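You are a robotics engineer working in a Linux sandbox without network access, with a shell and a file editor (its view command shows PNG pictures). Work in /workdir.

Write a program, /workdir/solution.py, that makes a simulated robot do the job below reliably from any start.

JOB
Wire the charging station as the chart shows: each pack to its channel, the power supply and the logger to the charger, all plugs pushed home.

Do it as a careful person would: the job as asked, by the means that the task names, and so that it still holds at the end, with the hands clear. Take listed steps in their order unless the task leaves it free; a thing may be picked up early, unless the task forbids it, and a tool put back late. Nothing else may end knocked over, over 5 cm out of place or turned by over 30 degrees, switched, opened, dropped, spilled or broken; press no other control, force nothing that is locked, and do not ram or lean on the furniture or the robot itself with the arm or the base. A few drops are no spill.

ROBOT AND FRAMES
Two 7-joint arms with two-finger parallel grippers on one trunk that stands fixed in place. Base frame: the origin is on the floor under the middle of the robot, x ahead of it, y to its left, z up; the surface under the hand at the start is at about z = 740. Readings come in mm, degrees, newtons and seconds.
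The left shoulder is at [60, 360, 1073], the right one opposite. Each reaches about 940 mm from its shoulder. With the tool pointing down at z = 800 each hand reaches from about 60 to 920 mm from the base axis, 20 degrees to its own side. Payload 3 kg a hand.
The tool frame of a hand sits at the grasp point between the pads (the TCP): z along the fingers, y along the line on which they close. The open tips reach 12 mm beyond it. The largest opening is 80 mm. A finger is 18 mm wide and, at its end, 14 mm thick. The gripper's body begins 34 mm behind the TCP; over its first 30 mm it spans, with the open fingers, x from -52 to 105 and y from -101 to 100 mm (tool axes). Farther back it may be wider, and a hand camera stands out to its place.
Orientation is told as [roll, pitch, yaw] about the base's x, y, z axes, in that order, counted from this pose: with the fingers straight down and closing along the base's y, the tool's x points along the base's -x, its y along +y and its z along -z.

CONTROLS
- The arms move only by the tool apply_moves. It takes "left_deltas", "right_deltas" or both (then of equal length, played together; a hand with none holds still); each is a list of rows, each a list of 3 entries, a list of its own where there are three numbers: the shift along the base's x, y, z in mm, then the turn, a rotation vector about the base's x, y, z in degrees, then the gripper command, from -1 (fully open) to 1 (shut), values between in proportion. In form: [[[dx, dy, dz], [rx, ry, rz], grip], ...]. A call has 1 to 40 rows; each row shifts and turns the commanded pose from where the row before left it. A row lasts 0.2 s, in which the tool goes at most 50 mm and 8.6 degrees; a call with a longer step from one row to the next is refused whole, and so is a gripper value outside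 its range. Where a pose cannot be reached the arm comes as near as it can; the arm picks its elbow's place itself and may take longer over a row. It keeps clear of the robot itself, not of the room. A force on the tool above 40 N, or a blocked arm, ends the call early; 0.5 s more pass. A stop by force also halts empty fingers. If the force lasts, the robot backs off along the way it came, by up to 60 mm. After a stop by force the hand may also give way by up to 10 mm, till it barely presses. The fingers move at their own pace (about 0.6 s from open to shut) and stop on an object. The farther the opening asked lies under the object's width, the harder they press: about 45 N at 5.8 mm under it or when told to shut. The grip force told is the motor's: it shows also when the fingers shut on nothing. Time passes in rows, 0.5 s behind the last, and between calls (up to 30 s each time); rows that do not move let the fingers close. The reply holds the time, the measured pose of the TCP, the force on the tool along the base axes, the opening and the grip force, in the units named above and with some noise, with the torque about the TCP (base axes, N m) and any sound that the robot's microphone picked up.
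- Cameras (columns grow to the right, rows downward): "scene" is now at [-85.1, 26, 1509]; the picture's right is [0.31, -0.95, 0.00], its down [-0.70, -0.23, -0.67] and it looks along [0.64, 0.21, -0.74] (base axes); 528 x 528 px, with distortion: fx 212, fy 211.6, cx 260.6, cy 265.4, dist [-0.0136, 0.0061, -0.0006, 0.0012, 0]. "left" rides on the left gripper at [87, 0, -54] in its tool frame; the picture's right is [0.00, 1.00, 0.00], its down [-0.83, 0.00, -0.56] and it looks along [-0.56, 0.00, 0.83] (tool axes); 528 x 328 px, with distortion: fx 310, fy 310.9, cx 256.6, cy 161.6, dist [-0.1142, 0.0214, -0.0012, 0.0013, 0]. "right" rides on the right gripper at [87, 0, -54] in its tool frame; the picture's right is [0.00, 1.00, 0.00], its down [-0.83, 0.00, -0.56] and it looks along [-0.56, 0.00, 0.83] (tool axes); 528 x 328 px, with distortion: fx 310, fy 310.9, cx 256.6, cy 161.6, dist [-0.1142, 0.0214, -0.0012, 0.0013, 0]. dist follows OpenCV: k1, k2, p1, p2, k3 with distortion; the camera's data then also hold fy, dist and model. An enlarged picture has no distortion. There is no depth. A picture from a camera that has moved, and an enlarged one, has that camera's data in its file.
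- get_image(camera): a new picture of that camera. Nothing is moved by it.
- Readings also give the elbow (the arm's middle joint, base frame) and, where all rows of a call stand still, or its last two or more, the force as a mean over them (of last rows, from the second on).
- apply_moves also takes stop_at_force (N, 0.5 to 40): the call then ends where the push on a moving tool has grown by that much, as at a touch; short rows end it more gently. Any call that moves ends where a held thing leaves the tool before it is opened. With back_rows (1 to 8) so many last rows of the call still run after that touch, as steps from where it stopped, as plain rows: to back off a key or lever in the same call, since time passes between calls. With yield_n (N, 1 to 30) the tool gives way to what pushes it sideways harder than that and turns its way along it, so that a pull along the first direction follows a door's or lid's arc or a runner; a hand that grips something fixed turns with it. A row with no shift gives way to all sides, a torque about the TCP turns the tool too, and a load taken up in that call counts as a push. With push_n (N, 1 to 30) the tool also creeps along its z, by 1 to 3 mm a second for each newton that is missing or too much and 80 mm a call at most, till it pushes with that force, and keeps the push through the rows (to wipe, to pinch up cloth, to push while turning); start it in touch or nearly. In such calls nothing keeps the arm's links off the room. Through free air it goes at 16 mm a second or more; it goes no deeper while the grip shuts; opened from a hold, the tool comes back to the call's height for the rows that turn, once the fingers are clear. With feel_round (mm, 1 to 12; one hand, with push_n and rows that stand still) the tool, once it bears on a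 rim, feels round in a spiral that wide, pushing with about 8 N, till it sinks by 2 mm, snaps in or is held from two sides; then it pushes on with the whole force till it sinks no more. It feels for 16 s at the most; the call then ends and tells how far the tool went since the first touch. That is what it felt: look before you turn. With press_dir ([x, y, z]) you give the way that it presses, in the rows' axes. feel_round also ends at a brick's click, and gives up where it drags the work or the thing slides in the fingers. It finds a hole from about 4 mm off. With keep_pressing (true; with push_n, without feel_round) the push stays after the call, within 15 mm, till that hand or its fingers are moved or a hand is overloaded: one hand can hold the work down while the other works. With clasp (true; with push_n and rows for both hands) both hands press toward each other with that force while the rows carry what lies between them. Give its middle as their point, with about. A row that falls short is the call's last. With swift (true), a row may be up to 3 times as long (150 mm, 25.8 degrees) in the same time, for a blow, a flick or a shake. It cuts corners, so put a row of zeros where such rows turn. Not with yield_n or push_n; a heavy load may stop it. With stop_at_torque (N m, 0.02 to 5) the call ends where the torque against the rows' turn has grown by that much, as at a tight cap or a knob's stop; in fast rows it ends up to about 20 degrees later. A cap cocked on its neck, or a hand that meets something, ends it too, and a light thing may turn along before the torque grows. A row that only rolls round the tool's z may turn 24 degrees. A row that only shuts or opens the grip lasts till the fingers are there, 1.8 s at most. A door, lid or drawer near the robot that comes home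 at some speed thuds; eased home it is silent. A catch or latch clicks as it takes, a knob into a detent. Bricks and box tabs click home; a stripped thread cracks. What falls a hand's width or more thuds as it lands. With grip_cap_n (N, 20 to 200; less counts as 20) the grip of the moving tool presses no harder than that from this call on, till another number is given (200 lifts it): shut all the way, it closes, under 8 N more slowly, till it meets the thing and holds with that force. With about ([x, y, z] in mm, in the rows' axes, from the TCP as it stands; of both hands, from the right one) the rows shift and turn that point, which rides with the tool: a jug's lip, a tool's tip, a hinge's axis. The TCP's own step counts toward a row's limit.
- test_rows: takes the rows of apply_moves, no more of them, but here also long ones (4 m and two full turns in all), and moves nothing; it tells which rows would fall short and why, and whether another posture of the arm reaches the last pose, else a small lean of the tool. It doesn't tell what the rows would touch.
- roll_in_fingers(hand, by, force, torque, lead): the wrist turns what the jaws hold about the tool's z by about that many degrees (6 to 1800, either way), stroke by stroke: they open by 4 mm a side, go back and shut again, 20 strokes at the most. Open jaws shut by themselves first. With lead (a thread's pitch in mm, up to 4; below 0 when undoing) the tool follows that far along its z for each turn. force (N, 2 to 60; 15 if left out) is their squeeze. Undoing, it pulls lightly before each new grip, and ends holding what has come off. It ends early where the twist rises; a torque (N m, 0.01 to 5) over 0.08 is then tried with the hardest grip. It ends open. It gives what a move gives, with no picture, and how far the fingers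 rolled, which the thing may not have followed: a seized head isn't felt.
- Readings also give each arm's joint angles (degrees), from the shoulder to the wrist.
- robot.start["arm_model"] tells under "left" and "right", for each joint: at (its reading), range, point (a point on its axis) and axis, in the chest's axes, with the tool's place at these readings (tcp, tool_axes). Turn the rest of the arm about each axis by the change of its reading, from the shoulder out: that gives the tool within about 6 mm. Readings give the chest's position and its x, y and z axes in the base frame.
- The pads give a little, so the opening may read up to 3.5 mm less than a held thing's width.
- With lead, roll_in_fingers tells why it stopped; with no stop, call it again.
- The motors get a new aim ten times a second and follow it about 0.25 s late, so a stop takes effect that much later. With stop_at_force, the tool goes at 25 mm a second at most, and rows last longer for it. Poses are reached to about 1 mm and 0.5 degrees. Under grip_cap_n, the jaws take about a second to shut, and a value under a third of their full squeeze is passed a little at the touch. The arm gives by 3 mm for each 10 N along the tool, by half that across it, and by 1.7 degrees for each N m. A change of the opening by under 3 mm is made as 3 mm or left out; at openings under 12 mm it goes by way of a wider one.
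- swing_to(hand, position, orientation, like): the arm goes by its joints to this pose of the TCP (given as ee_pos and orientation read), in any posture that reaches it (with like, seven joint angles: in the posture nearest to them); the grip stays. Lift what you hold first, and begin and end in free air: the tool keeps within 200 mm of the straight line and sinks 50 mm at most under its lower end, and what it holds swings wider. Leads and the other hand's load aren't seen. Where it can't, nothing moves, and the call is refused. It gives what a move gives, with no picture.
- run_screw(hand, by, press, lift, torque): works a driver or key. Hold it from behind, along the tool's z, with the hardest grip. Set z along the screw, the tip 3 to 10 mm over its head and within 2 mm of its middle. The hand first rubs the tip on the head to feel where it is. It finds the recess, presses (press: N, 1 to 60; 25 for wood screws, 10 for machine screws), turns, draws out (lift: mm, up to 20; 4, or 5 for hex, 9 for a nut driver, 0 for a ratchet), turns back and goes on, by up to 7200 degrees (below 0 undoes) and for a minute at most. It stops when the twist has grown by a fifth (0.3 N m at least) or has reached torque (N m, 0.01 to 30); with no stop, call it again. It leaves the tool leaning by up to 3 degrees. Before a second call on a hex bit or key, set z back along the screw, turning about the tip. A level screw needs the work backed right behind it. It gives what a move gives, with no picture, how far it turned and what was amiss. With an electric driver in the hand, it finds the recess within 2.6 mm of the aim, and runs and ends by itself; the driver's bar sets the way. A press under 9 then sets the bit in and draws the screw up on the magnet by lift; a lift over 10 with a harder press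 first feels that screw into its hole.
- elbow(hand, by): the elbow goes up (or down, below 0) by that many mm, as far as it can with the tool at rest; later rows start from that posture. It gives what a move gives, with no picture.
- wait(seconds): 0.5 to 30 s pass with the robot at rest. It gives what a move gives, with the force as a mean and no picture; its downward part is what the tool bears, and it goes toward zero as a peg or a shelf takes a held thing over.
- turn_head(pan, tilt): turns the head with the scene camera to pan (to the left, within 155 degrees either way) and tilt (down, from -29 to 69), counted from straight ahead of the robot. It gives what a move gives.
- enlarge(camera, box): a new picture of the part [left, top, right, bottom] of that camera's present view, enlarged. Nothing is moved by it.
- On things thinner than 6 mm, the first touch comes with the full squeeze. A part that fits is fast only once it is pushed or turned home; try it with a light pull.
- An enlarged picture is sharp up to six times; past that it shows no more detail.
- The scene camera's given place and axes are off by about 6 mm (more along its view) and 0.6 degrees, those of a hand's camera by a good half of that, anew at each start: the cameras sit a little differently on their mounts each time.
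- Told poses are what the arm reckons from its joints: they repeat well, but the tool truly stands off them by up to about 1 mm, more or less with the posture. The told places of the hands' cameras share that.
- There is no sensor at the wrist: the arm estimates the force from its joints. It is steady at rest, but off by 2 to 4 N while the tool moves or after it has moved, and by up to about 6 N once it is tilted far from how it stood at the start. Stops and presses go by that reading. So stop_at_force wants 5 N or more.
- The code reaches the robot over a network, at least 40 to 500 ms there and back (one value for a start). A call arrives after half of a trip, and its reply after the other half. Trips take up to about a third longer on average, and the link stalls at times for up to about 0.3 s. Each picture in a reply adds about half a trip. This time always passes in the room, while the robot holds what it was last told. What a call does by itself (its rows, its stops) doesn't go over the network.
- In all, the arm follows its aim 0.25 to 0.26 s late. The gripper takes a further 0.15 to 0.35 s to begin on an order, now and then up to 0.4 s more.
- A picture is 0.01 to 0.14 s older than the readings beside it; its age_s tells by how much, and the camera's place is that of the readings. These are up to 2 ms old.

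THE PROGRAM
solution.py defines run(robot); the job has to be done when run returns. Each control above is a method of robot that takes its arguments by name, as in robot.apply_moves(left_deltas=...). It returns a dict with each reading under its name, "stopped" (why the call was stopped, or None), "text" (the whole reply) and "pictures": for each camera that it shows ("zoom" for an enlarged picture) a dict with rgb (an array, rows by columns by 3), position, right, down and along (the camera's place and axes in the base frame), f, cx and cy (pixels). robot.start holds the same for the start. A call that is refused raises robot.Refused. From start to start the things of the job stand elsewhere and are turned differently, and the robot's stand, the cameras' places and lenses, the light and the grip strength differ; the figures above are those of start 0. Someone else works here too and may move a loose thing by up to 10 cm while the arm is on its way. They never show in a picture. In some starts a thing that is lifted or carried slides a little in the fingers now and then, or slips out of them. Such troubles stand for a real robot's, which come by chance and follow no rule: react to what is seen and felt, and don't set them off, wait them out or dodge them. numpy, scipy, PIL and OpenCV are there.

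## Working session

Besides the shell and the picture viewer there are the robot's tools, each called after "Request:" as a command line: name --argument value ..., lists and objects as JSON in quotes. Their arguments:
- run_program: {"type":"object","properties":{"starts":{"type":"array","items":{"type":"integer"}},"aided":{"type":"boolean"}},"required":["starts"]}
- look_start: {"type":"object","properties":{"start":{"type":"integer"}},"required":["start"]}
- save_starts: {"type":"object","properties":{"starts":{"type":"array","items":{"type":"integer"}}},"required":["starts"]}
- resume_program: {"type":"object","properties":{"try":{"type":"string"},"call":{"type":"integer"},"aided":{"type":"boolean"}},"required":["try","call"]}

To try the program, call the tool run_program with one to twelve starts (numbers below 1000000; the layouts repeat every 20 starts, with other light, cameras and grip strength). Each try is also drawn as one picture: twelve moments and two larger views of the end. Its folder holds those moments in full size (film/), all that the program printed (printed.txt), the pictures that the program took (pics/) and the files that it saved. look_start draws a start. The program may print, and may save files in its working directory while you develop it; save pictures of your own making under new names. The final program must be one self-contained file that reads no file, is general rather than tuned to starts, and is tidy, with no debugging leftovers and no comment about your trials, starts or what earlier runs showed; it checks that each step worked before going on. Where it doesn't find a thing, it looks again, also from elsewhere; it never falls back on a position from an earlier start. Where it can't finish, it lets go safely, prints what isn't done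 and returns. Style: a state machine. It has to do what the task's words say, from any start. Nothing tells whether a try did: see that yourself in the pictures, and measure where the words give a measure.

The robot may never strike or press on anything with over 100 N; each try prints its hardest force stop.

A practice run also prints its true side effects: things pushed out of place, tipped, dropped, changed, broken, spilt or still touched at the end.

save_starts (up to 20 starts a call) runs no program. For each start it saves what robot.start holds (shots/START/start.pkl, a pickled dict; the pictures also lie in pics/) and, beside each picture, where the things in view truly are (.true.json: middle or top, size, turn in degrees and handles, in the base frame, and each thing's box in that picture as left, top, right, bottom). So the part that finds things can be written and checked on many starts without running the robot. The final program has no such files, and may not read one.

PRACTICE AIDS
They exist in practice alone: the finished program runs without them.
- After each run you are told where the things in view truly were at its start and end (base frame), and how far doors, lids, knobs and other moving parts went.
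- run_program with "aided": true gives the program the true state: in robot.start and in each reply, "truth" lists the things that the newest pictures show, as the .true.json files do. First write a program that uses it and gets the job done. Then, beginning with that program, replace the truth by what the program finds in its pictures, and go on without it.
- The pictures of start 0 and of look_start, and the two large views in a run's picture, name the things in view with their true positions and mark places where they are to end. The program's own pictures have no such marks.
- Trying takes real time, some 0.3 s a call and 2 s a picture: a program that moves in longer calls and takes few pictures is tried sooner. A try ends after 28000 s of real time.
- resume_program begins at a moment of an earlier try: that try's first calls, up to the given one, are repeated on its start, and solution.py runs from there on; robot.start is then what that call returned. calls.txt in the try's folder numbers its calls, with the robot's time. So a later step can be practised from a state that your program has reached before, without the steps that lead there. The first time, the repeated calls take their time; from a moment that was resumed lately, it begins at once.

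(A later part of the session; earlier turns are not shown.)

```bash
cd /workdir; cat src/g_job.py footer.py
```

```text
# --------------------------------------------------------------------------
# The job
# --------------------------------------------------------------------------
class State(enum.Enum):
    FIND_STATION = enum.auto()
    READ_CHART = enum.auto()
    SURVEY = enum.auto()
    CHOOSE = enum.auto()
    CALIBRATE = enum.auto()
    APPROACH = enum.auto()
    TAKE = enum.auto()
    GAUGE = enum.auto()
    INSERT = enum.auto()
    RELEASE = enum.auto()
    LAY_DOWN = enum.auto()
    PULL = enum.auto()
    PRESS = enum.auto()
    RECOVER = enum.auto()
    FINISH = enum.auto()
    DONE = enum.auto()


class Job:
    """The state machine: each state has a method of its name that returns the next state."""
    MOST_STEPS = 700
    HEAD_POSES = ((20, 45), (-15, 45), (55, 45), (20, 25), (-50, 45), (20, 62))

    def __init__(self, robot):
        self.link = Link(robot)
        self.arms = [Arm(self.link, side) for side in PARKING]
        self.frame = self.mount = self.scene = self.pack_colours = self.table = self.grasp = None
        self.pairs = []         # sockets that are to be joined
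        self.leads = [(Plug(kind), Plug(kind)) for kind in ['yellow'] * len(PACKS) + ['black', 'white']]
        for a, b in self.leads:
            a.mate, b.mate = b, a
        self.plugs = [plug for lead in self.leads for plug in lead]
        self.head_poses = iter(self.HEAD_POSES)
        self.fruitless_looks = 0
        self.setbacks_in_a_row = 0

    def run(self):
        state = State.FIND_STATION
        for step in itertools.count():
            if state is State.DONE:
                return
            if step > self.MOST_STEPS and state is State.CHOOSE or self.setbacks_in_a_row > 14:
                state = State.FINISH
            try:
                state = getattr(self, state.name.lower())()
            except Setback as setback:
                print(f'{state.name}: {setback}')
                self.setbacks_in_a_row += 1
                state = State.RECOVER

    # ---- getting to know the place ----

    def find_station(self):
        for arm in self.arms:
            arm.park()
        self.scene = self.link.picture('scene')
        frame, scores = search_station(self.scene, grid(range(400, 1050, 14), range(-600, 700, 14), range(-12, 13, 4)), [(3, 3, 0.8)])
        if scores.max(1).min() > 0.25:
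            self.frame, self.mount = frame, None
            views = self.scene_tiles()
            for view in views:
                frame, _ = search_station(view, np.r_[frame.pos[:2], frame.yaw] + grid(*[range(-30, 31, 3)] * 2, [0]), [])
            self.frame, self.mount, sightings = fit_station(views, frame, (6, 0.6))
            scores = sum(pack_scores(view, np.array([[*self.frame.pos[:2], self.frame.yaw]]))[0] for view in views)
            self.pack_colours = [list(PACK_HUES)[n] for n in scores.argmax(1)]
            if len({k for _, k, _ in sightings}) >= 8 and len(set(self.pack_colours)) == len(PACKS):
                for arm in self.arms:
                    arm.frame = self.frame
                return State.READ_CHART
        return self.look_elsewhere('the station')

    def read_chart(self):
        scene = self.scene.seen_from(self.frame, self.mount)
        for radius in (270, 340, 220):
            view = self.link.picture('scene', scene.box_round(np.mean(CHART_CORNERS, 0), radius))
            colours = read_chart(view.seen_from(self.frame, self.mount))
            if colours:
                self.pairs = [(PACKS[self.pack_colours.index(colour)], channel) for colour, channel in zip(colours, CHANNELS)]
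                self.pairs += [(SUPPLY, DC_IN), (LOGGER, LOG)]
                print('The chart gives channels 1 to 4 to:', ', '.join(colours))
                return State.SURVEY
        return self.look_elsewhere('the chart')

    def look_elsewhere(self, missing):
        pan, tilt = next(self.head_poses, (None, None))
        if pan is None:
            print(f'Could not make out {missing}.')
            return State.FINISH
        self.link.call('turn_head', pan=pan, tilt=tilt)
        return State.FIND_STATION

    def scene_tiles(self):
        scene = self.scene.seen_from(self.frame, self.mount)
        return [self.link.picture('scene', scene.box_round(np.array([-150.0, y, 0]), 255)) for y in (200, -200)]

    def calibrate(self):
        """Find where the hand's camera sits, from its own finger pads, and where the sockets are for this arm."""
        arm = self.grasp.arm
        outward = 1 if arm.side == 'left' else -1
        pads = []
        for n, y in enumerate((230, 230, 140, 140, 310, 310)):
            arm.opening = (80, 30)[n % 2]
            arm.move(Pose([-200, outward * y, 75], turn()))
            opening = arm.grip(arm.opening)
            view = self.link.picture(arm.side, [84, 216, 444, 328])
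            corners = [find_pad(view.seen_from(arm.told_pose), side, opening) for side in (-1, 1)]
            pads += [(view, arm.told_pose, *corner) for corner in corners if corner]
            if len(pads) >= 4:
                break
        else:
            raise Setback('the finger pads were not found')
        arm.opening = 80
        views, frame = [], arm.frame
        for x, y, z in ((-70, 195, 100), (-42, 250, 82), (-42, 90, 82), (-42, -70, 82), (-42, -230, 82)):
            pose = Pose([x, outward * y, z], turn(0, -TILT))
            if arm.reach(pose) < 5:
                break
            arm.move(pose)
            views.append(self.link.picture(arm.side))
            if len(views) == 1:
                around = np.r_[frame.pos[:2], frame.yaw] + grid(range(-45, 46, 3), range(-45, 46, 3), [0])
                arm.frame, _ = search_station(views[0], around, [(0.75, 0.75, 0)])
        frame, mount, sightings = fit_station(views, arm.frame, (3, 0.35), pads)
        if len(sightings) < 2 * len(views) + 1 or norm(frame.pos - self.frame.pos) > 50:
            arm.frame = self.frame
            raise Setback('the sockets were not found')
        arm.frame, arm.mount = frame, mount
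        return State.APPROACH

    # ---- deciding ----

    def survey(self):
        """Look the table over: with the head's camera, or from a hand if that showed nothing to do."""
        for arm in self.arms:
            arm.park()
        viewpoint = self.fruitless_looks % 4
        if viewpoint < 2:
            views = [view.seen_from(self.frame, self.mount) for view in self.scene_tiles()]
        else:
            arm = self.arms[viewpoint - 2]
            arm.move(Pose([-220, 130 if arm.side == 'left' else -130, 300], turn(0, 10)))
            views = [arm.look()]
            arm.park()
        self.table = TableMap(views, (-380, 20), (-480, 450), 1.0)
        popped = self.link.heard('pop')
        for kind in PLUG_SIZE:
            plugs = [plug for plug in self.plugs if plug.kind == kind]
            strays = match_plugs(self.table, plugs)
            for plug in plugs:
                plug.firm &= not (popped or bool(strays))
        raise_cords(self.table, self.plugs)
        return State.CHOOSE

    def choose(self):
        """Pick the next plug: one that may have come loose, then the second end of a lead, then a new lead."""
        for plug in self.plugs:
            if plug.socket is not None and not plug.firm:
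                pose = plug.pose @ Pose([-9, 0, 9], turn(0, -TILT))
                self.grasp = Grasp(plug, Way.PRESS, 0, pose, PLUG_SIZE[plug.kind][3] + 9)
                self.grasp.arm = max(self.arms, key=lambda arm: arm.reach(pose))
                return State.APPROACH if self.grasp.arm.mount else State.CALIBRATE
        if all(plug.firm for plug in self.plugs):
            return State.FINISH
        filled = {plug.socket for plug in self.plugs}
        queue = [(-30, plug) for plug in self.plugs if plug.socket is None and plug.mate.socket is not None]
        fresh = [lead for lead in self.leads if all(plug.socket is None and plug.pose for plug in lead)]
        if fresh:
            queue += order_leads(fresh, [pair for pair in self.pairs if not filled & set(pair)])
        best, self.grasp = np.inf, None
        for hindrance, plug in queue:
            if plug.seen and 3 * hindrance + 12 * sum(plug.tries.values()) // 4 < best:
                grasp = plan_grasp(self.table, self.plugs, plug, self.arms)
                if grasp and sum(plug.tries.values()) < 12 and 3 * hindrance + grasp.cost < best:
                    best, self.grasp = 3 * hindrance + grasp.cost, grasp
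        if self.grasp is None:
            self.fruitless_looks += 1
            return State.SURVEY if self.fruitless_looks < 5 else State.FINISH
        self.fruitless_looks = 0
        return State.APPROACH if self.grasp.arm.mount else State.CALIBRATE

    # ---- taking a plug ----

    def approach(self):
        """Hover over the plug and see that it still lies where it was."""
        grasp, arm, plug = self.grasp, self.grasp.arm, self.grasp.plug
        arm.opening = grasp.opening
        hover = grasp.pose.shifted([0, 0, 76 - grasp.pose.pos[2]])
        arm.move(arm.above(CARRY_Z + 20), hover)
        if grasp.way is Way.PRESS:
            return State.PRESS
        x, y, _ = plug.pose.pos
        near = TableMap([arm.look()], (x - 70, x + 45), (y - 60, y + 60), 0.4)
        starts = [x, y, plug.pose.yaw] + grid(range(-9, 10, 3), range(-9, 10, 3), (-15, 0, 15))
        pose, quality = near.fit_plug(plug.kind, near.fields(plug.kind, 2.0), 2.0, starts)
        shift = (pose.pos - plug.pose.pos) * [1, 1, 0]
        if grasp.way is Way.PULL:
            shift = near.centre_on_cord(plug.kind, grasp.pose)
        elif quality < 0.3 or norm(shift) > 9 or abs(wrap(pose.yaw - plug.pose.yaw)) > 20:
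            shift = None
        if shift is None:
            plug.tries[grasp.way] += 0.5
            raise Setback(f'the {plug.kind} plug is not where it was')
        grasp.pose = grasp.pose.shifted(shift)
        return State.TAKE

    def take(self):
        grasp, arm, plug = self.grasp, self.grasp.arm, self.grasp.plug
        plug.tries[grasp.way] += 1
        plug.handled = plug.mate.handled = True
        over = grasp.pose.shifted([0, 0, 45])
        if grasp.way is Way.PULL:
            arm.feel(over, grasp.pose.shifted([0, 0, 6]), force=8)
            arm.feel(grasp.pose.shifted([0, 0, -5]), force=6, step=1)
        elif arm.feel(over, grasp.pose, force=8):
            arm.play(arm.rows([arm.pose.shifted([0, 0, 0.8])], 1))
        if arm.pose.pos[2] > grasp.pose.pos[2] + 5:
            raise Setback(f'something is in the way of the {plug.kind} plug')
        grasp.hold = grasp.hold.shifted((grasp.pose.pos - arm.pose.pos)[2] * grasp.pose.axes[2])
        width = arm.grip(0)
        if width < 1:
            raise Setback(f'the {plug.kind} plug was missed')
        if grasp.way is Way.PULL:
            return State.PULL
        return State.GAUGE if grasp.way is Way.PLUG_IN and self.holds_squarely() else State.LAY_DOWN

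    def holds_squarely(self):
        return -2.6 < self.grasp.arm.reading('width') - PLUG_SIZE[self.grasp.plug.kind][3] < 0.6

    def carry(self, pose):
        """Lift the plug, clear of the station, and bring the hand to a pose."""
        arm = self.grasp.arm
        lifted = arm.above(CARRY_Z)
        arm.move(arm.above(CARRY_Z - 20), lifted.shifted([min(-55 - lifted.pos[0], 0), 0, 0]), pose, step=22)
        if arm.reading('width') < 1:
            raise Setback(f'the {self.grasp.plug.kind} plug slipped out')

    # ---- plugging it in ----

    def gauge(self):
        """See how the plug sits in the fingers. Black and white show best against the bare table."""
        grasp, arm, plug = self.grasp, self.grasp.arm, self.grasp.plug
        if plug.kind == 'yellow':
            self.carry(Pose([-55, SOCKET_Y[plug.goal], CARRY_Z], turn(0, -grasp.hold.pitch)))
        else:
            self.carry(Pose([-140, np.clip(SOCKET_Y[plug.goal], -290, 290), CARRY_Z], turn()))
        view = self.link.picture(arm.side, [190, 228, 330, 328]).seen_from(arm.told_pose, arm.mount)
        grasp.hold, outline = gauge_plug(view, plug.kind, grasp.hold)
        finger_gap = PLUG_SIZE[plug.kind][1] - grasp.hold.inverse()([9, 0, -FINGER_TIP])[0]
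        fit = (outline > LEAST_OUTLINE[plug.kind] and self.holds_squarely() and finger_gap > 1
               and 4 < grasp.hold.pitch < 30 and arm.reach(self.seat_pose()) > 0)
        return State.INSERT if fit else State.LAY_DOWN

    def seat_pose(self):
        """The hand's pose when the plug that it holds is home."""
        hold, plug = self.grasp.hold, self.grasp.plug
        tilt = np.clip(hold.pitch, 10, 24)
        seat = seated_pose(plug.goal)
        nose = [PLUG_SIZE[plug.kind][2] - 2, 0, 0]
        return Pose(seat(nose) - turn(0, -tilt) @ hold(nose), turn(0, -tilt))

    def insert(self):
        arm, plug = self.grasp.arm, self.grasp.plug
        seat = self.seat_pose()
        _, shoulder, tip, _ = PLUG_SIZE[plug.kind]
        before = seat.shifted([shoulder - tip - 5, 0, 0])
        arm.move(before.shifted([-20, 0, 16]), before.shifted([-8, 0, 0]), before, step=14)
        if arm.reading('width') < 1:
            raise Setback(f'the {plug.kind} plug slipped out')
        if self.push_home(seat):
            return State.RELEASE
        arm.move(arm.pose.shifted([-18, 0, 0]), step=4)
        plug.tries[Way.PLUG_IN] += 0.5
        return State.GAUGE if plug.tries[Way.PLUG_IN] % 1 else State.LAY_DOWN

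    def push_home(self, seat):
        """Push straight; if the plug bears on the rim, feel for the hole. True once it has snapped in."""
        arm = self.grasp.arm
        self.link.heard('snap')
        arm.feel(seat.shifted([-6, 0, 0]), seat.shifted([12, 0, 0]), force=24, step=1.3)
        if self.link.heard('snap'):
            return True
        if arm.pose.pos[0] < seat.pos[0] - 4.5:
            arm.play(arm.rows([], 1) * 10, push_n=28, press_dir=arm.frame.axes[:, 0].tolist(), feel_round=4)
            if self.link.heard('snap'):
                return True
        if arm.pose.pos[0] > seat.pos[0] - 6:
            arm.feel(arm.pose.shifted([16, 0, 0]), force=34, step=1.0)
        return self.link.heard('snap')

    def release(self):
        arm, plug = self.grasp.arm, self.grasp.plug
        arm.grip(PLUG_SIZE[plug.kind][3] + 9)
        plug.socket, plug.pose, plug.firm = plug.goal, seated_pose(plug.goal), True
        plug.tries = dict.fromkeys(Way, 0)
        self.setbacks_in_a_row = 0
        arm.move(arm.pose.shifted([-4, 0, 25]), arm.above(CARRY_Z + 30).shifted([-10, 0, 0]), arm.parking())
        return State.SURVEY

    def press(self):
        """Take hold of a plug that may have come loose, and push it home again."""
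        grasp, arm, plug = self.grasp, self.grasp.arm, self.grasp.plug
        plug.tries[Way.PRESS] += 1
        arm.feel(grasp.pose.shifted([-3, 0, 0]), force=8)
        if arm.grip(0) < 6:
            plug.socket, plug.handled = None, True
            raise Setback(f'a {plug.kind} plug has come out')
        arm.feel(arm.pose.shifted([20, 0, 0]), force=26, step=1.3)
        return State.RELEASE

    # ---- making a plug easier to take ----

    def lay_down(self):
        grasp, arm, plug = self.grasp, self.grasp.arm, self.grasp.plug
        if grasp.end is None:
            heights = Heights(self.table, self.plugs, plug, cord_free=140)
            plug.pose = arm.pose @ grasp.hold
            spots = grid(range(-210, -59, 10), range(-340, 341, 10), [PLUG_HEIGHT / 2])
            ends = (Pose(spots[n], turn()) @ grasp.hold.inverse()
                    for n in np.argsort(spot_costs(heights, heights.room(), plug, spots)))
            grasp.end = next((end for end in ends if arm.reach(end) > 30), arm.pose)
        end = grasp.end.shifted([0, 0, max(tip_drop(grasp.end.pitch) - grasp.end.pos[2], 0) + 1.5])
        self.carry(end.shifted([0, 0, CARRY_Z - end.pos[2]]))
        arm.feel(end, force=8)
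        plug.pose = arm.pose @ grasp.hold
        arm.grip(arm.reading('width') + 12)
        return State.SURVEY

    def pull(self):
        grasp, arm, plug = self.grasp, self.grasp.arm, self.grasp.plug
        arm.feel(arm.pose.shifted([0, 0, 8]), grasp.end.shifted([0, 0, 8]), grasp.end.shifted([0, 0, 3]), force=12)
        plug.pose = plug.pose.shifted((arm.pose.pos - grasp.pose.pos) * [1, 1, 0])
        arm.grip(16)
        return State.SURVEY

    # ---- trouble, and the end ----

    def let_go(self):
        """Set down whatever a hand holds, open it and bring both hands clear."""
        for arm in self.arms:
            if arm.opening == 0 and arm.reading('width') > 1 and arm.pose.pos[2] > 25:
                back = arm.pose.shifted([min(-60 - arm.pose.pos[0], 0), 0, 0])
                arm.feel(back, force=15)
                arm.feel(arm.pose.shifted([0, 0, 19 - arm.pose.pos[2]]), force=8)
            if arm.opening == 0:
                arm.grip(max(arm.reading('width') + 10, 24))
            arm.park()

    def recover(self):
        self.let_go()
        return State.SURVEY if self.pairs else State.FIND_STATION

    def finish(self):
        try:
            self.let_go()
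        except Setback as setback:
            print(f'The hands could not be parked: {setback}')
        home = {plug.socket for plug in self.plugs if plug.firm}
        empty = [SOCKET_NAMES[k] for k in range(len(SOCKET_Y)) if k not in home]
        print('Not done: no plug is home in ' + ', '.join(empty) if empty else 'All twelve plugs are home.')
        return State.DONE


def run(robot):
    Job(robot).run()


# ======================= development harness =======================
import pickle, time as _time
np.set_printoptions(precision=1, suppress=True, linewidth=200)
_LOG = []
_N = [0]
class _Proxy:
    def __init__(s, robot): s._r = robot; s.start = robot.start; s.Refused = robot.Refused; s.n = 0; s.truth = []
    def __getattr__(s, name):
        def call(**kw):
            s.n += 1
            try: r = getattr(s._r, name)(**kw)
            except s._r.Refused as e:
                _LOG.append((name, kw, str(e))); raise
            _LOG.append((name, kw, r))
            if 'pictures' in r and r['pictures']: s.truth = r.get('truth', [])
            if name == 'apply_moves':
                h = 'left' if 'left_deltas' in kw else 'right'; arm = _JOB[0].arms[h == 'right']; p = arm.frame.inverse() @ Pose(r[h + '_ee_pos'], turn(*r[h + '_orientation'][::-1]))
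                extra = [x for x in r['text'].split('\n') if not x.startswith(('t:', 'left_', 'right_', 'chest', 'head')) and 'joints allow' not in x]
                print(f'   c{s.n} t{r["t"]} {h[0]} n{len(kw[h + "_deltas"])}', p.pos, 'y%.0f p%.1f' % (p.yaw, p.pitch), 'w', r[h + '_width'], 'F', r[h + '_wrist_force'], {k: v for k, v in kw.items() if 'deltas' not in k and k != 'press_dir'} or '', (r['stopped'] or '')[:90], extra or '')
            return r
        return call
_JOB = [None]
def _save(name, im, q=88):
    cv2.imwrite(name + '.jpg', np.ascontiguousarray(np.clip(im, 0, 255).astype(np.uint8)[:, :, ::-1]), [cv2.IMWRITE_JPEG_QUALITY, q])
def _im(x, gain=1): return np.ascontiguousarray(np.clip(x * gain, 0, 255).astype(np.uint8))
def _poly(im, uv, c, closed=False): cv2.polylines(im, [np.round(uv).astype(np.int32)], closed, c, 1)
def _hull(im, uv, c): cv2.polylines(im, [cv2.convexHull(np.round(uv).astype(np.int32))], True, c, 1)
def _tag(): return 'd%03d' % _JOB[0].link.robot.n
def _wrap_state(name):
    f = getattr(Job, name)
    def g(self):
        t = _time.process_time()
        print(f'{name.upper()} @c{self.link.robot.n}')
        try: return f(self)
        finally:
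            if name == 'choose': _draw_choice(self)
            if name == 'calibrate': a = self.grasp.arm; print('   frame', a.frame.pos, a.frame.yaw, 'mount', a.mount and a.mount.pos)
            if _time.process_time() - t > 6: print('   cpu %.1f' % (_time.process_time() - t))
    setattr(Job, name, g)
def _draw_choice(job):
    T = job.table; im = _im(T.rgb)
    cols = [(0, 0, 255), (0, 200, 255), (255, 0, 255), (0, 160, 0), (0, 255, 0), (120, 60, 255)]
    for n, lead in enumerate(job.leads):
        for m, p in enumerate(lead):
            if p.seen:
                _hull(im, T.project(p.pose(plug_corners(p.kind))), cols[n])
                u = T.project(p.pose([30, 0, 0]) if p.socket is None else p.pose([-30, 12, -25])); cv2.putText(im, f'{n}{"ab"[m]}' + ('C' if p.covered else ''), (int(u[0]) - 8, int(u[1])), 0, 0.4, cols[n], 1)
            if p.cord is not None and (m == 0 or not p.whole): _poly(im, T.project(p.cord), cols[n])
    g = job.grasp
    print('   ', ' '.join(f'{n // 2}{"ab"[n % 2]}:' + (f'S{p.socket}' + '?' * (not p.firm) if p.socket is not None else '(%.0f,%.0f,%.0f)' % (*p.pose.pos[:2], p.pose.yaw) if p.seen else 'UNSEEN') + '!' * (not p.whole) + 'C' * p.covered for n, p in enumerate(job.plugs)))
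    if g and not all(p.firm for p in job.plugs):
        n = job.plugs.index(g.plug)
        print(f'    -> {n // 2}{"ab"[n % 2]} {g.plug.kind} {g.way.name} goal {g.plug.goal} {g.arm.side} cost %.1f' % g.cost, g.pose.pos, 'yaw %.0f tilt %.0f open %.0f' % (g.pose.yaw, -g.pose.pitch, g.opening), g.end.pos if g.end else '')
        for s in (-1, 1): _hull(im, T.project(g.pose(grid((-9, 9), (s * g.opening / 2, s * (g.opening / 2 + 14)), [-12]))), (255, 255, 255))
        if g.end: _poly(im, T.project([g.pose.pos * [1, 1, 0], g.end.pos * [1, 1, 0]]), (255, 255, 255))
    cv2.putText(im, _tag() + (' ' + g.way.name if g else ''), (5, 390), 0, 0.6, (255, 255, 0), 1)
    _save(_tag() + '_survey', im)
for _s in State:
    if _s is not State.DONE: _wrap_state(_s.name.lower())
_gauge = gauge_plug
def gauge_plug(view, kind, expected):
    p, q = _gauge(view, kind, expected)
    job = _JOB[0]; im = _im(view.rgb.astype(np.float32), 1.4)
    for c, w, m, a in plug_parts(kind, 0.5)[:2]: _hull(im, view.project(p(m)), (0, 255, 255))
    w = job.grasp.arm.told_pose @ p
    T = [t for t in job.link.robot.truth if 'plug' in t['name'] and norm(np.array(t['centre']) - w.pos) < 15]
    print('    gauge', kind, 'exp', expected.pos, '%.1f' % expected.pitch, 'got', p.pos, '%.1f' % p.pitch, 'q %.1f' % q, *(('err', w.pos - T[0]['centre'], 'pitch %.1f' % w.pitch, T[0].get('tilt')) if T else ()))
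    _save(_tag() + '_gauge', im); return p, q
_fit = TableMap.fit_plug
def _fit_plug(self, kind, fields, spacing, starts):
    p, q = _fit(self, kind, fields, spacing, starts)
    if self.step < 0.9:
        job = _JOB[0]; im = _im(self.rgb, 1.3); _hull(im, self.project(p(plug_corners(kind))), (0, 255, 255)); _save(_tag() + '_near', im)
        old = job.grasp.plug.pose
        print('    near', kind, p.pos[:2], '%.0f' % p.yaw, 'shift', (p.pos - old.pos)[:2], '%.0f' % wrap(p.yaw - old.yaw), 'q %.2f' % q)
    return p, q
TableMap.fit_plug = _fit_plug
_fs = fit_station
def fit_station(views, frame, spread, pads=(), **kw):
    r = _fs(views, frame, spread, pads, **kw)
    print('    fit_station from', frame.pos, 'to', r[0].pos, '%.2f' % r[0].yaw, 'mount', r[1].pos, Rotation.from_matrix(r[1].axes).as_rotvec(degrees=True) * 10, 'pads', len(pads), 'sightings', [k for _, k, _ in r[2]])
    return r
def run(robot):
    _JOB[0] = job = Job(_Proxy(robot))
    try:
        _EXTRA(job) if '_EXTRA' in globals() else job.run()
    finally:
        if not getattr(robot, 'replay', False): pickle.dump((robot.start, _LOG), open('log.pkl', 'wb'))
```

```bash
cd /workdir; ls runs/; ls runs/009_start20 | head -100 | tr '\n' ' '; echo; grep -v '^   c[0-9]' runs/009_start20/printed.txt | head -150
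```

```text
002_start0
003_start0
004_start0
005_start0
006_start0
007_start20
007_start21
007_start22
007_start23
007_start24
007_start25
007_start26
007_start27
007_start28
007_start29
008_start30
008_start31
008_start32
008_start33
008_start34
008_start35
008_start36
008_start37
008_start38
008_start39
009_start20
009_start22
009_start25
009_start30
calls.txt d008_survey.jpg d026_near.jpg d030_gauge.jpg d036_survey.jpg d038_near.jpg d042_gauge.jpg d048_survey.jpg d050_near.jpg d054_gauge.jpg d060_survey.jpg d074_near.jpg d078_gauge.jpg d084_survey.jpg d086_near.jpg d090_gauge.jpg d096_survey.jpg d098_near.jpg d1001_survey.jpg d1010_survey.jpg d1019_survey.jpg d101_survey.jpg d1028_survey.jpg d1037_survey.jpg d103_near.jpg d1046_survey.jpg d1055_survey.jpg d1064_survey.jpg d106_survey.jpg d1073_survey.jpg d1082_survey.jpg d108_near.jpg d1091_survey.jpg d1100_survey.jpg d1109_survey.jpg d1118_survey.jpg d111_survey.jpg d1127_survey.jpg d1136_survey.jpg d113_near.jpg d1145_survey.jpg d1154_survey.jpg d1163_survey.jpg d116_survey.jpg d1172_survey.jpg d1181_survey.jpg d118_near.jpg d1190_survey.jpg d1199_survey.jpg d1208_survey.jpg d1217_survey.jpg d121_survey.jpg d1226_survey.jpg d1235_survey.jpg d123_near.jpg d1244_survey.jpg d1253_survey.jpg d126_survey.jpg d128_near.jpg d131_survey.jpg d133_near.jpg d136_survey.jpg d138_near.jpg d142_gauge.jpg d149_survey.jpg d151_near.jpg d155_gauge.jpg d161_survey.jpg d163_near.jpg d166_survey.jpg d168_near.jpg d176_survey.jpg d178_near.jpg d182_gauge.jpg d188_survey.jpg d190_near.jpg d194_gauge.jpg d200_gauge.jpg d208_survey.jpg d216_survey.jpg d224_survey.jpg d232_survey.jpg d240_survey.jpg d248_survey.jpg d256_survey.jpg d263_survey.jpg d271_survey.jpg d279_survey.jpg d281_near.jpg d285_gauge.jpg d291_survey.jpg d293_survey.jpg d296_survey.jpg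 d299_survey.jpg d308_survey.jpg d317_survey.jpg d326_survey.jpg d335_survey.jpg d344_survey.jpg d353_survey.jpg 
FIND_STATION @c0
    fit_station from [752. 167. 740.] to [748.9 165.8 740.2] -0.89 mount [-0.   0.6  0.7] [-1.8  0.3 -0.3] pads 0 sightings [0, 1, 2, 3, 4, 5, 3, 4, 5, 6, 7, 8, 9, 10, 11]
READ_CHART @c5
The chart gives channels 1 to 4 to: purple, orange, blue, green
SURVEY @c6
CHOOSE @c8
    0a:(-58,235,37) 0b:(-29,196,36) 1a:(-26,-257,2) 1b:(-28,-209,3) 2a:(-102,-187,-7) 2b:(-93,-140,-9) 3a:(-62,351,19) 3b:(-47,306,19) 4a:(-39,23,22) 4b:(-19,-20,22) 5a:(-56,-94,19) 5b:(-73,-48,19)
    -> 4a black PLUG_IN goal 3 left cost 0.3 [-46.3  20.2  14.9] yaw 14 tilt 15 open 27 
CALIBRATE @c8
    fit_station from [739.2 175.6 740. ] to [750.4 175.  740. ] 0.07 mount [-0.9  3.2  2.4] [-0.2 -0.2  2.3] pads 4 sightings [0, 1, 2, 3, 4, 0, 1, 2, 2, 3, 4, 5, 6, 4, 5, 6, 7, 8, 9, 8, 9, 10, 11]
   frame [750.4 175.  740. ] 0.07036490398839866 mount [-0.9  3.2  2.4]
APPROACH @c24
    near black [-40.9  22.7] 22 shift [-2.  -0.5] 0 q 0.84
TAKE @c26
GAUGE @c28
    gauge black exp [  5.4   0.  -10.9] 15.0 got [  6.2  -0.1 -10.1] 13.9 q 25.8 err [0.6 0.7 0.2] pitch 14.1 75
INSERT @c30
RELEASE @c32
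SURVEY @c34
CHOOSE @c36
    0a:(-58,234,36) 0b:(-29,196,36) 1a:(-26,-257,2) 1b:(-28,-209,3) 2a:(-102,-188,-8) 2b:(-93,-140,-9) 3a:(-62,351,19) 3b:(-47,306,19) 4a:S3 4b:(-24,-22,-8) 5a:(-56,-94,19) 5b:(-73,-49,18)
    -> 4b black PLUG_IN goal 0 left cost 1.9 [-34.9 -20.9  15.4] yaw 0 tilt 21 open 27 
APPROACH @c36
    near black [-26.7 -21.7] -10 shift [-2.8  0.8] -2 q 0.84
TAKE @c38
GAUGE @c40
    gauge black exp [  6.7   0.  -13.3] 21.0 got [  8.1  -0.4 -13.1] 19.0 q 21.3 err [-0.   0.4  0. ] pitch 18.7 71
INSERT @c42
RELEASE @c44
SURVEY @c46
CHOOSE @c48
    0a:(-58,235,37) 0b:(-29,196,36) 1a:(-26,-257,2) 1b:(-28,-209,3) 2a:(-102,-187,-7) 2b:(-93,-140,-9) 3a:(-62,351,19) 3b:(-47,306,19) 4a:S3 4b:S0 5a:(-56,-94,19) 5b:(-73,-49,18)
    -> 5a white PLUG_IN goal 8 left cost 0.0 [-63.6 -96.8  14.9] yaw 19 tilt 15 open 29 
APPROACH @c48
    near white [-57.3 -93.4] 20 shift [-1.2  0.8] 1 q 0.82
TAKE @c50
GAUGE @c52
    gauge white exp [  5.3   0.  -11.2] 15.0 got [  2.4  -0.4 -10.6] 12.0 q 45.6
INSERT @c54
RELEASE @c56
SURVEY @c58
CHOOSE @c60
    0a:(-58,235,37) 0b:(-29,196,36) 1a:(-26,-257,2) 1b:(-28,-209,3) 2a:(-102,-188,-6) 2b:(-64,-164,-19) 3a:(-62,351,19) 3b:(-47,306,19) 4a:S3 4b:S0 5a:S8 5b:(-27,-44,-3)
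    -> 5b white PLUG_IN goal 11 right cost 0.9 [-38.2 -43.   15.4] yaw -3 tilt 21 open 29 
CALIBRATE @c60
    fit_station from [747.4 171.1 740. ] to [750.4 174.8 739.5] -0.08 mount [0.7 0.1 5.1] [-0.2 -0.  -0.6] pads 4 sightings [7, 9, 10, 11, 9, 10, 11, 5, 6, 7, 9]
   frame [750.4 174.8 739.5] -0.0802987417548191 mount [0.7 0.1 5.1]
APPROACH @c72
    near white [-28.2 -44.1] -4 shift [-1.  -0.5] -1 q 0.77
TAKE @c74
GAUGE @c76
    gauge white exp [  6.9   0.  -12.7] 21.0 got [  5.9   0.2 -11.8] 20.0 q 49.4 err [ 0.4  0.4 -0. ] pitch 19.9 71
INSERT @c78
RELEASE @c80
SURVEY @c82
CHOOSE @c84
    0a:(-58,235,37) 0b:(-29,196,36) 1a:(-26,-257,2) 1b:(-28,-209,3) 2a:(-101,-188,-4) 2b:(-65,-167,-10) 3a:(-62,351,19) 3b:(-47,306,19) 4a:S3 4b:S0 5a:S8 5b:S11
    -> 1b yellow PLUG_IN goal 7 left cost 0.0 [ -36.2 -209.1   14.9] yaw 3 tilt 15 open 29 
APPROACH @c84
    near yellow [ -30.  -208.2] 3 shift [-1.8  0.5] 0 q 0.85
TAKE @c86
GAUGE @c88
    gauge yellow exp [  5.4   0.  -10.6] 15.0 got [ 3.9 -0.3 -9.8] 14.6 q 50.7 err [-0.2  0.2  0.5] pitch -0.4 91
INSERT @c90
RELEASE @c92
SURVEY @c94
CHOOSE @c96
    0a:(-58,235,37) 0b:(-29,196,36) 1a:(-22,-258,-5) 1b:S7 2a:(-104,-188,-4)C 2b:(-65,-167,-10) 3a:(-62,351,19) 3b:(-47,306,19) 4a:S3 4b:S0 5a:S8 5b:S11
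    -> 1a yellow PULL goal 9 right cost 8.7 [ -99.  -247.4   12.4] yaw -17 tilt 0 open 15 [-199.  -247.4   12.4]
APPROACH @c96
    near yellow [ -24.8 -260.4] -11 shift [-2.5 -2. ] -6 q 0.65
APPROACH: the yellow plug is not where it was
RECOVER @c98
SURVEY @c99
CHOOSE @c101
    0a:(-58,235,37) 0b:(-29,196,36) 1a:(-22,-258,-5) 1b:S7 2a:(-104,-188,-4)C 2b:(-66,-167,-10) 3a:(-62,351,19) 3b:(-47,306,19) 4a:S3 4b:S0 5a:S8 5b:S11
    -> 1a yellow PULL goal 9 right cost 11.2 [ -99.4 -248.7   12.4] yaw -18 tilt 0 open 15 [-199.4 -248.7   12.4]
APPROACH @c101
    near yellow [ -24.8 -260.4] -11 shift [-2.5 -2.2] -6 q 0.59
APPROACH: the yellow plug is not where it was
RECOVER @c103
SURVEY @c104
CHOOSE @c106
    0a:(-58,235,37) 0b:(-29,196,36) 1a:(-22,-258,-5) 1b:S7 2a:(-104,-188,-4)C 2b:(-66,-167,-10) 3a:(-61,352,19) 3b:(-47,306,19) 4a:S3 4b:S0 5a:S8 5b:S11
    -> 1a yellow PULL goal 9 right cost 13.7 [ -99.4 -248.7   12.4] yaw -18 tilt 0 open 15 [-199.4 -248.7   12.4]
APPROACH @c106
    near yellow [ -25.  -260.4] -11 shift [-2.8 -2.2] -6 q 0.56
APPROACH: the yellow plug is not where it was
RECOVER @c108
SURVEY @c109
CHOOSE @c111
    0a:(-58,235,37) 0b:(-29,196,36) 1a:(-22,-258,-4) 1b:S7 2a:(-104,-188,-4)C 2b:(-66,-167,-10) 3a:(-62,352,19) 3b:(-47,306,19) 4a:S3 4b:S0 5a:S8 5b:S11
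    -> 1a yellow PULL goal 9 right cost 16.2 [ -99.4 -248.6   12.4] yaw -14 tilt 0 open 15 [-199.4 -248.6   12.4]
APPROACH @c111
    near yellow [ -24.8 -259.7] -9 shift [-2.5 -1.5] -5 q 0.76
APPROACH: the yellow plug is not where it was
RECOVER @c113
SURVEY @c114
CHOOSE @c116
    0a:(-58,235,37) 0b:(-29,196,36) 1a:(-22,-258,-5) 1b:S7 2a:(-104,-188,-5)C 2b:(-65,-167,-10) 3a:(-62,351,19) 3b:(-47,306,19) 4a:S3 4b:S0 5a:S8 5b:S11
    -> 1a yellow PULL goal 9 right cost 18.7 [ -99.4 -248.7   12.4] yaw -16 tilt 0 open 15 [-199.4 -248.7   12.4]
APPROACH @c116
    near yellow [ -24.3 -260.7] -11 shift [-2.  -2.5] -6 q 0.59
APPROACH: the yellow plug is not where it was
RECOVER @c118
SURVEY @c119
CHOOSE @c121
    0a:(-58,235,37) 0b:(-29,196,36) 1a:(-22,-258,-5) 1b:S7 2a:(-104,-188,-5)C 2b:(-65,-167,-10) 3a:(-62,351,19) 3b:(-47,306,19) 4a:S3 4b:S0 5a:S8 5b:S11
    -> 1a yellow PULL goal 9 right cost 21.2 [-101.3 -247.3   12.4] yaw -16 tilt 0 open 15 [-201.3 -247.3   12.4]
APPROACH @c121
    near yellow [ -24.3 -260.2] -10 shift [-2. -2.] -5 q 0.71
APPROACH: the yellow plug is not where it was
RECOVER @c123
SURVEY @c124
CHOOSE @c126
    0a:(-58,235,37) 0b:(-29,196,36) 1a:(-22,-258,-5) 1b:S7 2a:(-104,-188,-4)C 2b:(-66,-167,-10) 3a:(-62,351,19) 3b:(-47,306,19) 4a:S3 4b:S0 5a:S8 5b:S11
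    -> 1a yellow PULL goal 9 right cost 23.7 [ -99.4 -248.7   12.4] yaw -18 tilt 0 open 15 [-199.4 -248.7   12.4]
APPROACH @c126
    near yellow [ -23.8 -260.7] -11 shift [-1.5 -2.5] -6 q 0.51
APPROACH: the yellow plug is not where it was
RECOVER @c128
SURVEY @c129
CHOOSE @c131
    0a:(-58,235,37) 0b:(-29,196,36) 1a:(-22,-258,-5) 1b:S7 2a:(-104,-188,-4)C 2b:(-66,-167,-10) 3a:(-62,351,19) 3b:(-47,306,19) 4a:S3 4b:S0 5a:S8 5b:S11
    -> 1a yellow PULL goal 9 right cost 26.2 [ -98.1 -248.9   12.4] yaw -14 tilt 0 open 15 [-198.1 -248.9   12.4]
APPROACH @c131
    near yellow [ -24.  -259.4] -8 shift [-1.8 -1.2] -3 q 0.78
APPROACH: the yellow plug is not where it was
RECOVER @c133
SURVEY @c134
CHOOSE @c136
    0a:(-58,235,37) 0b:(-29,196,36) 1a:(-22,-258,-5) 1b:S7 2a:(-104,-188,-5)C 2b:(-65,-167,-10) 3a:(-62,351,19) 3b:(-47,306,19) 4a:S3 4b:S0 5a:S8 5b:S11
    -> 1a yellow PLUG_IN goal 9 right cost 7.9 [ -30.2 -257.5   18.9] yaw -21 tilt 15 open 29 
APPROACH @c136
    near yellow [ -24.3 -258.2] -6 shift [-2.  0.] -1 q 0.85
TAKE @c138
GAUGE @c140
    gauge yellow exp [  4.2   0.  -15.1] 15.0 got [ 7.4 -0.2 -7.9] 15.0 q 27.2 err [ 3.6 -0.5  6.7] pitch 0.1 89
INSERT @c142
RELEASE @c145
SURVEY @c147
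CHOOSE @c149
    0a:(-58,235,37) 0b:(-29,196,36) 1a:S9 1b:S7 2a:UNSEEN! 2b:(-67,-168,-10)! 3a:(-62,351,19) 3b:(-47,306,19) 4a:S3 4b:S0 5a:S8 5b:S11
    -> 0b yellow PLUG_IN goal 4 left cost 3.3 [-38.1 189.5  15.4] yaw 12 tilt 21 open 39 
APPROACH @c149
    near yellow [-29.9 196. ] 36 shift [-0.8  0. ] 0 q 0.86
TAKE @c151
GAUGE @c153
    gauge yellow exp [  6.6   0.  -13.4] 21.0 got [ 10.3   0.3 -15.2] 19.8 q 53.0 err [ 2.9  1.  -1.1] pitch -1.2 90
INSERT @c155
```

```bash
cd /workdir; cat tools_m.py; cd runs/009_start20; python3 ../../tools_m.py /workdir/tmp/a.png 2 1 d008_survey.jpg d048_survey.jpg d084_survey.jpg d096_survey.jpg d149_survey.jpg d161_survey.jpg d176_survey.jpg d188_survey.jpg
```

```text
import cv2, numpy as np, sys
def montage(files,out,cols=2,scale=1.0,labels=True):
    ims=[]
    for f in files:
        im=cv2.imread(f) if isinstance(f,str) else f
        if scale!=1: im=cv2.resize(im,None,fx=scale,fy=scale,interpolation=cv2.INTER_CUBIC if scale>1 else cv2.INTER_AREA)
        im=im.copy()
        if labels and isinstance(f,str): cv2.putText(im,f[-28:],(3,12),cv2.FONT_HERSHEY_SIMPLEX,0.4,(0,255,255),1)
        ims.append(im)
    h=max(i.shape[0] for i in ims); w=max(i.shape[1] for i in ims)
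    rows=(len(ims)+cols-1)//cols
    M=np.zeros((rows*h,cols*w,3),np.uint8)
    for k,i in enumerate(ims):
        M[(k//cols)*h:(k//cols)*h+i.shape[0],(k%cols)*w:(k%cols)*w+i.shape[1]]=i
    cv2.imwrite(out,M)
if __name__=='__main__':
    montage(sys.argv[4:],sys.argv[1],int(sys.argv[2]),float(sys.argv[3]))
```

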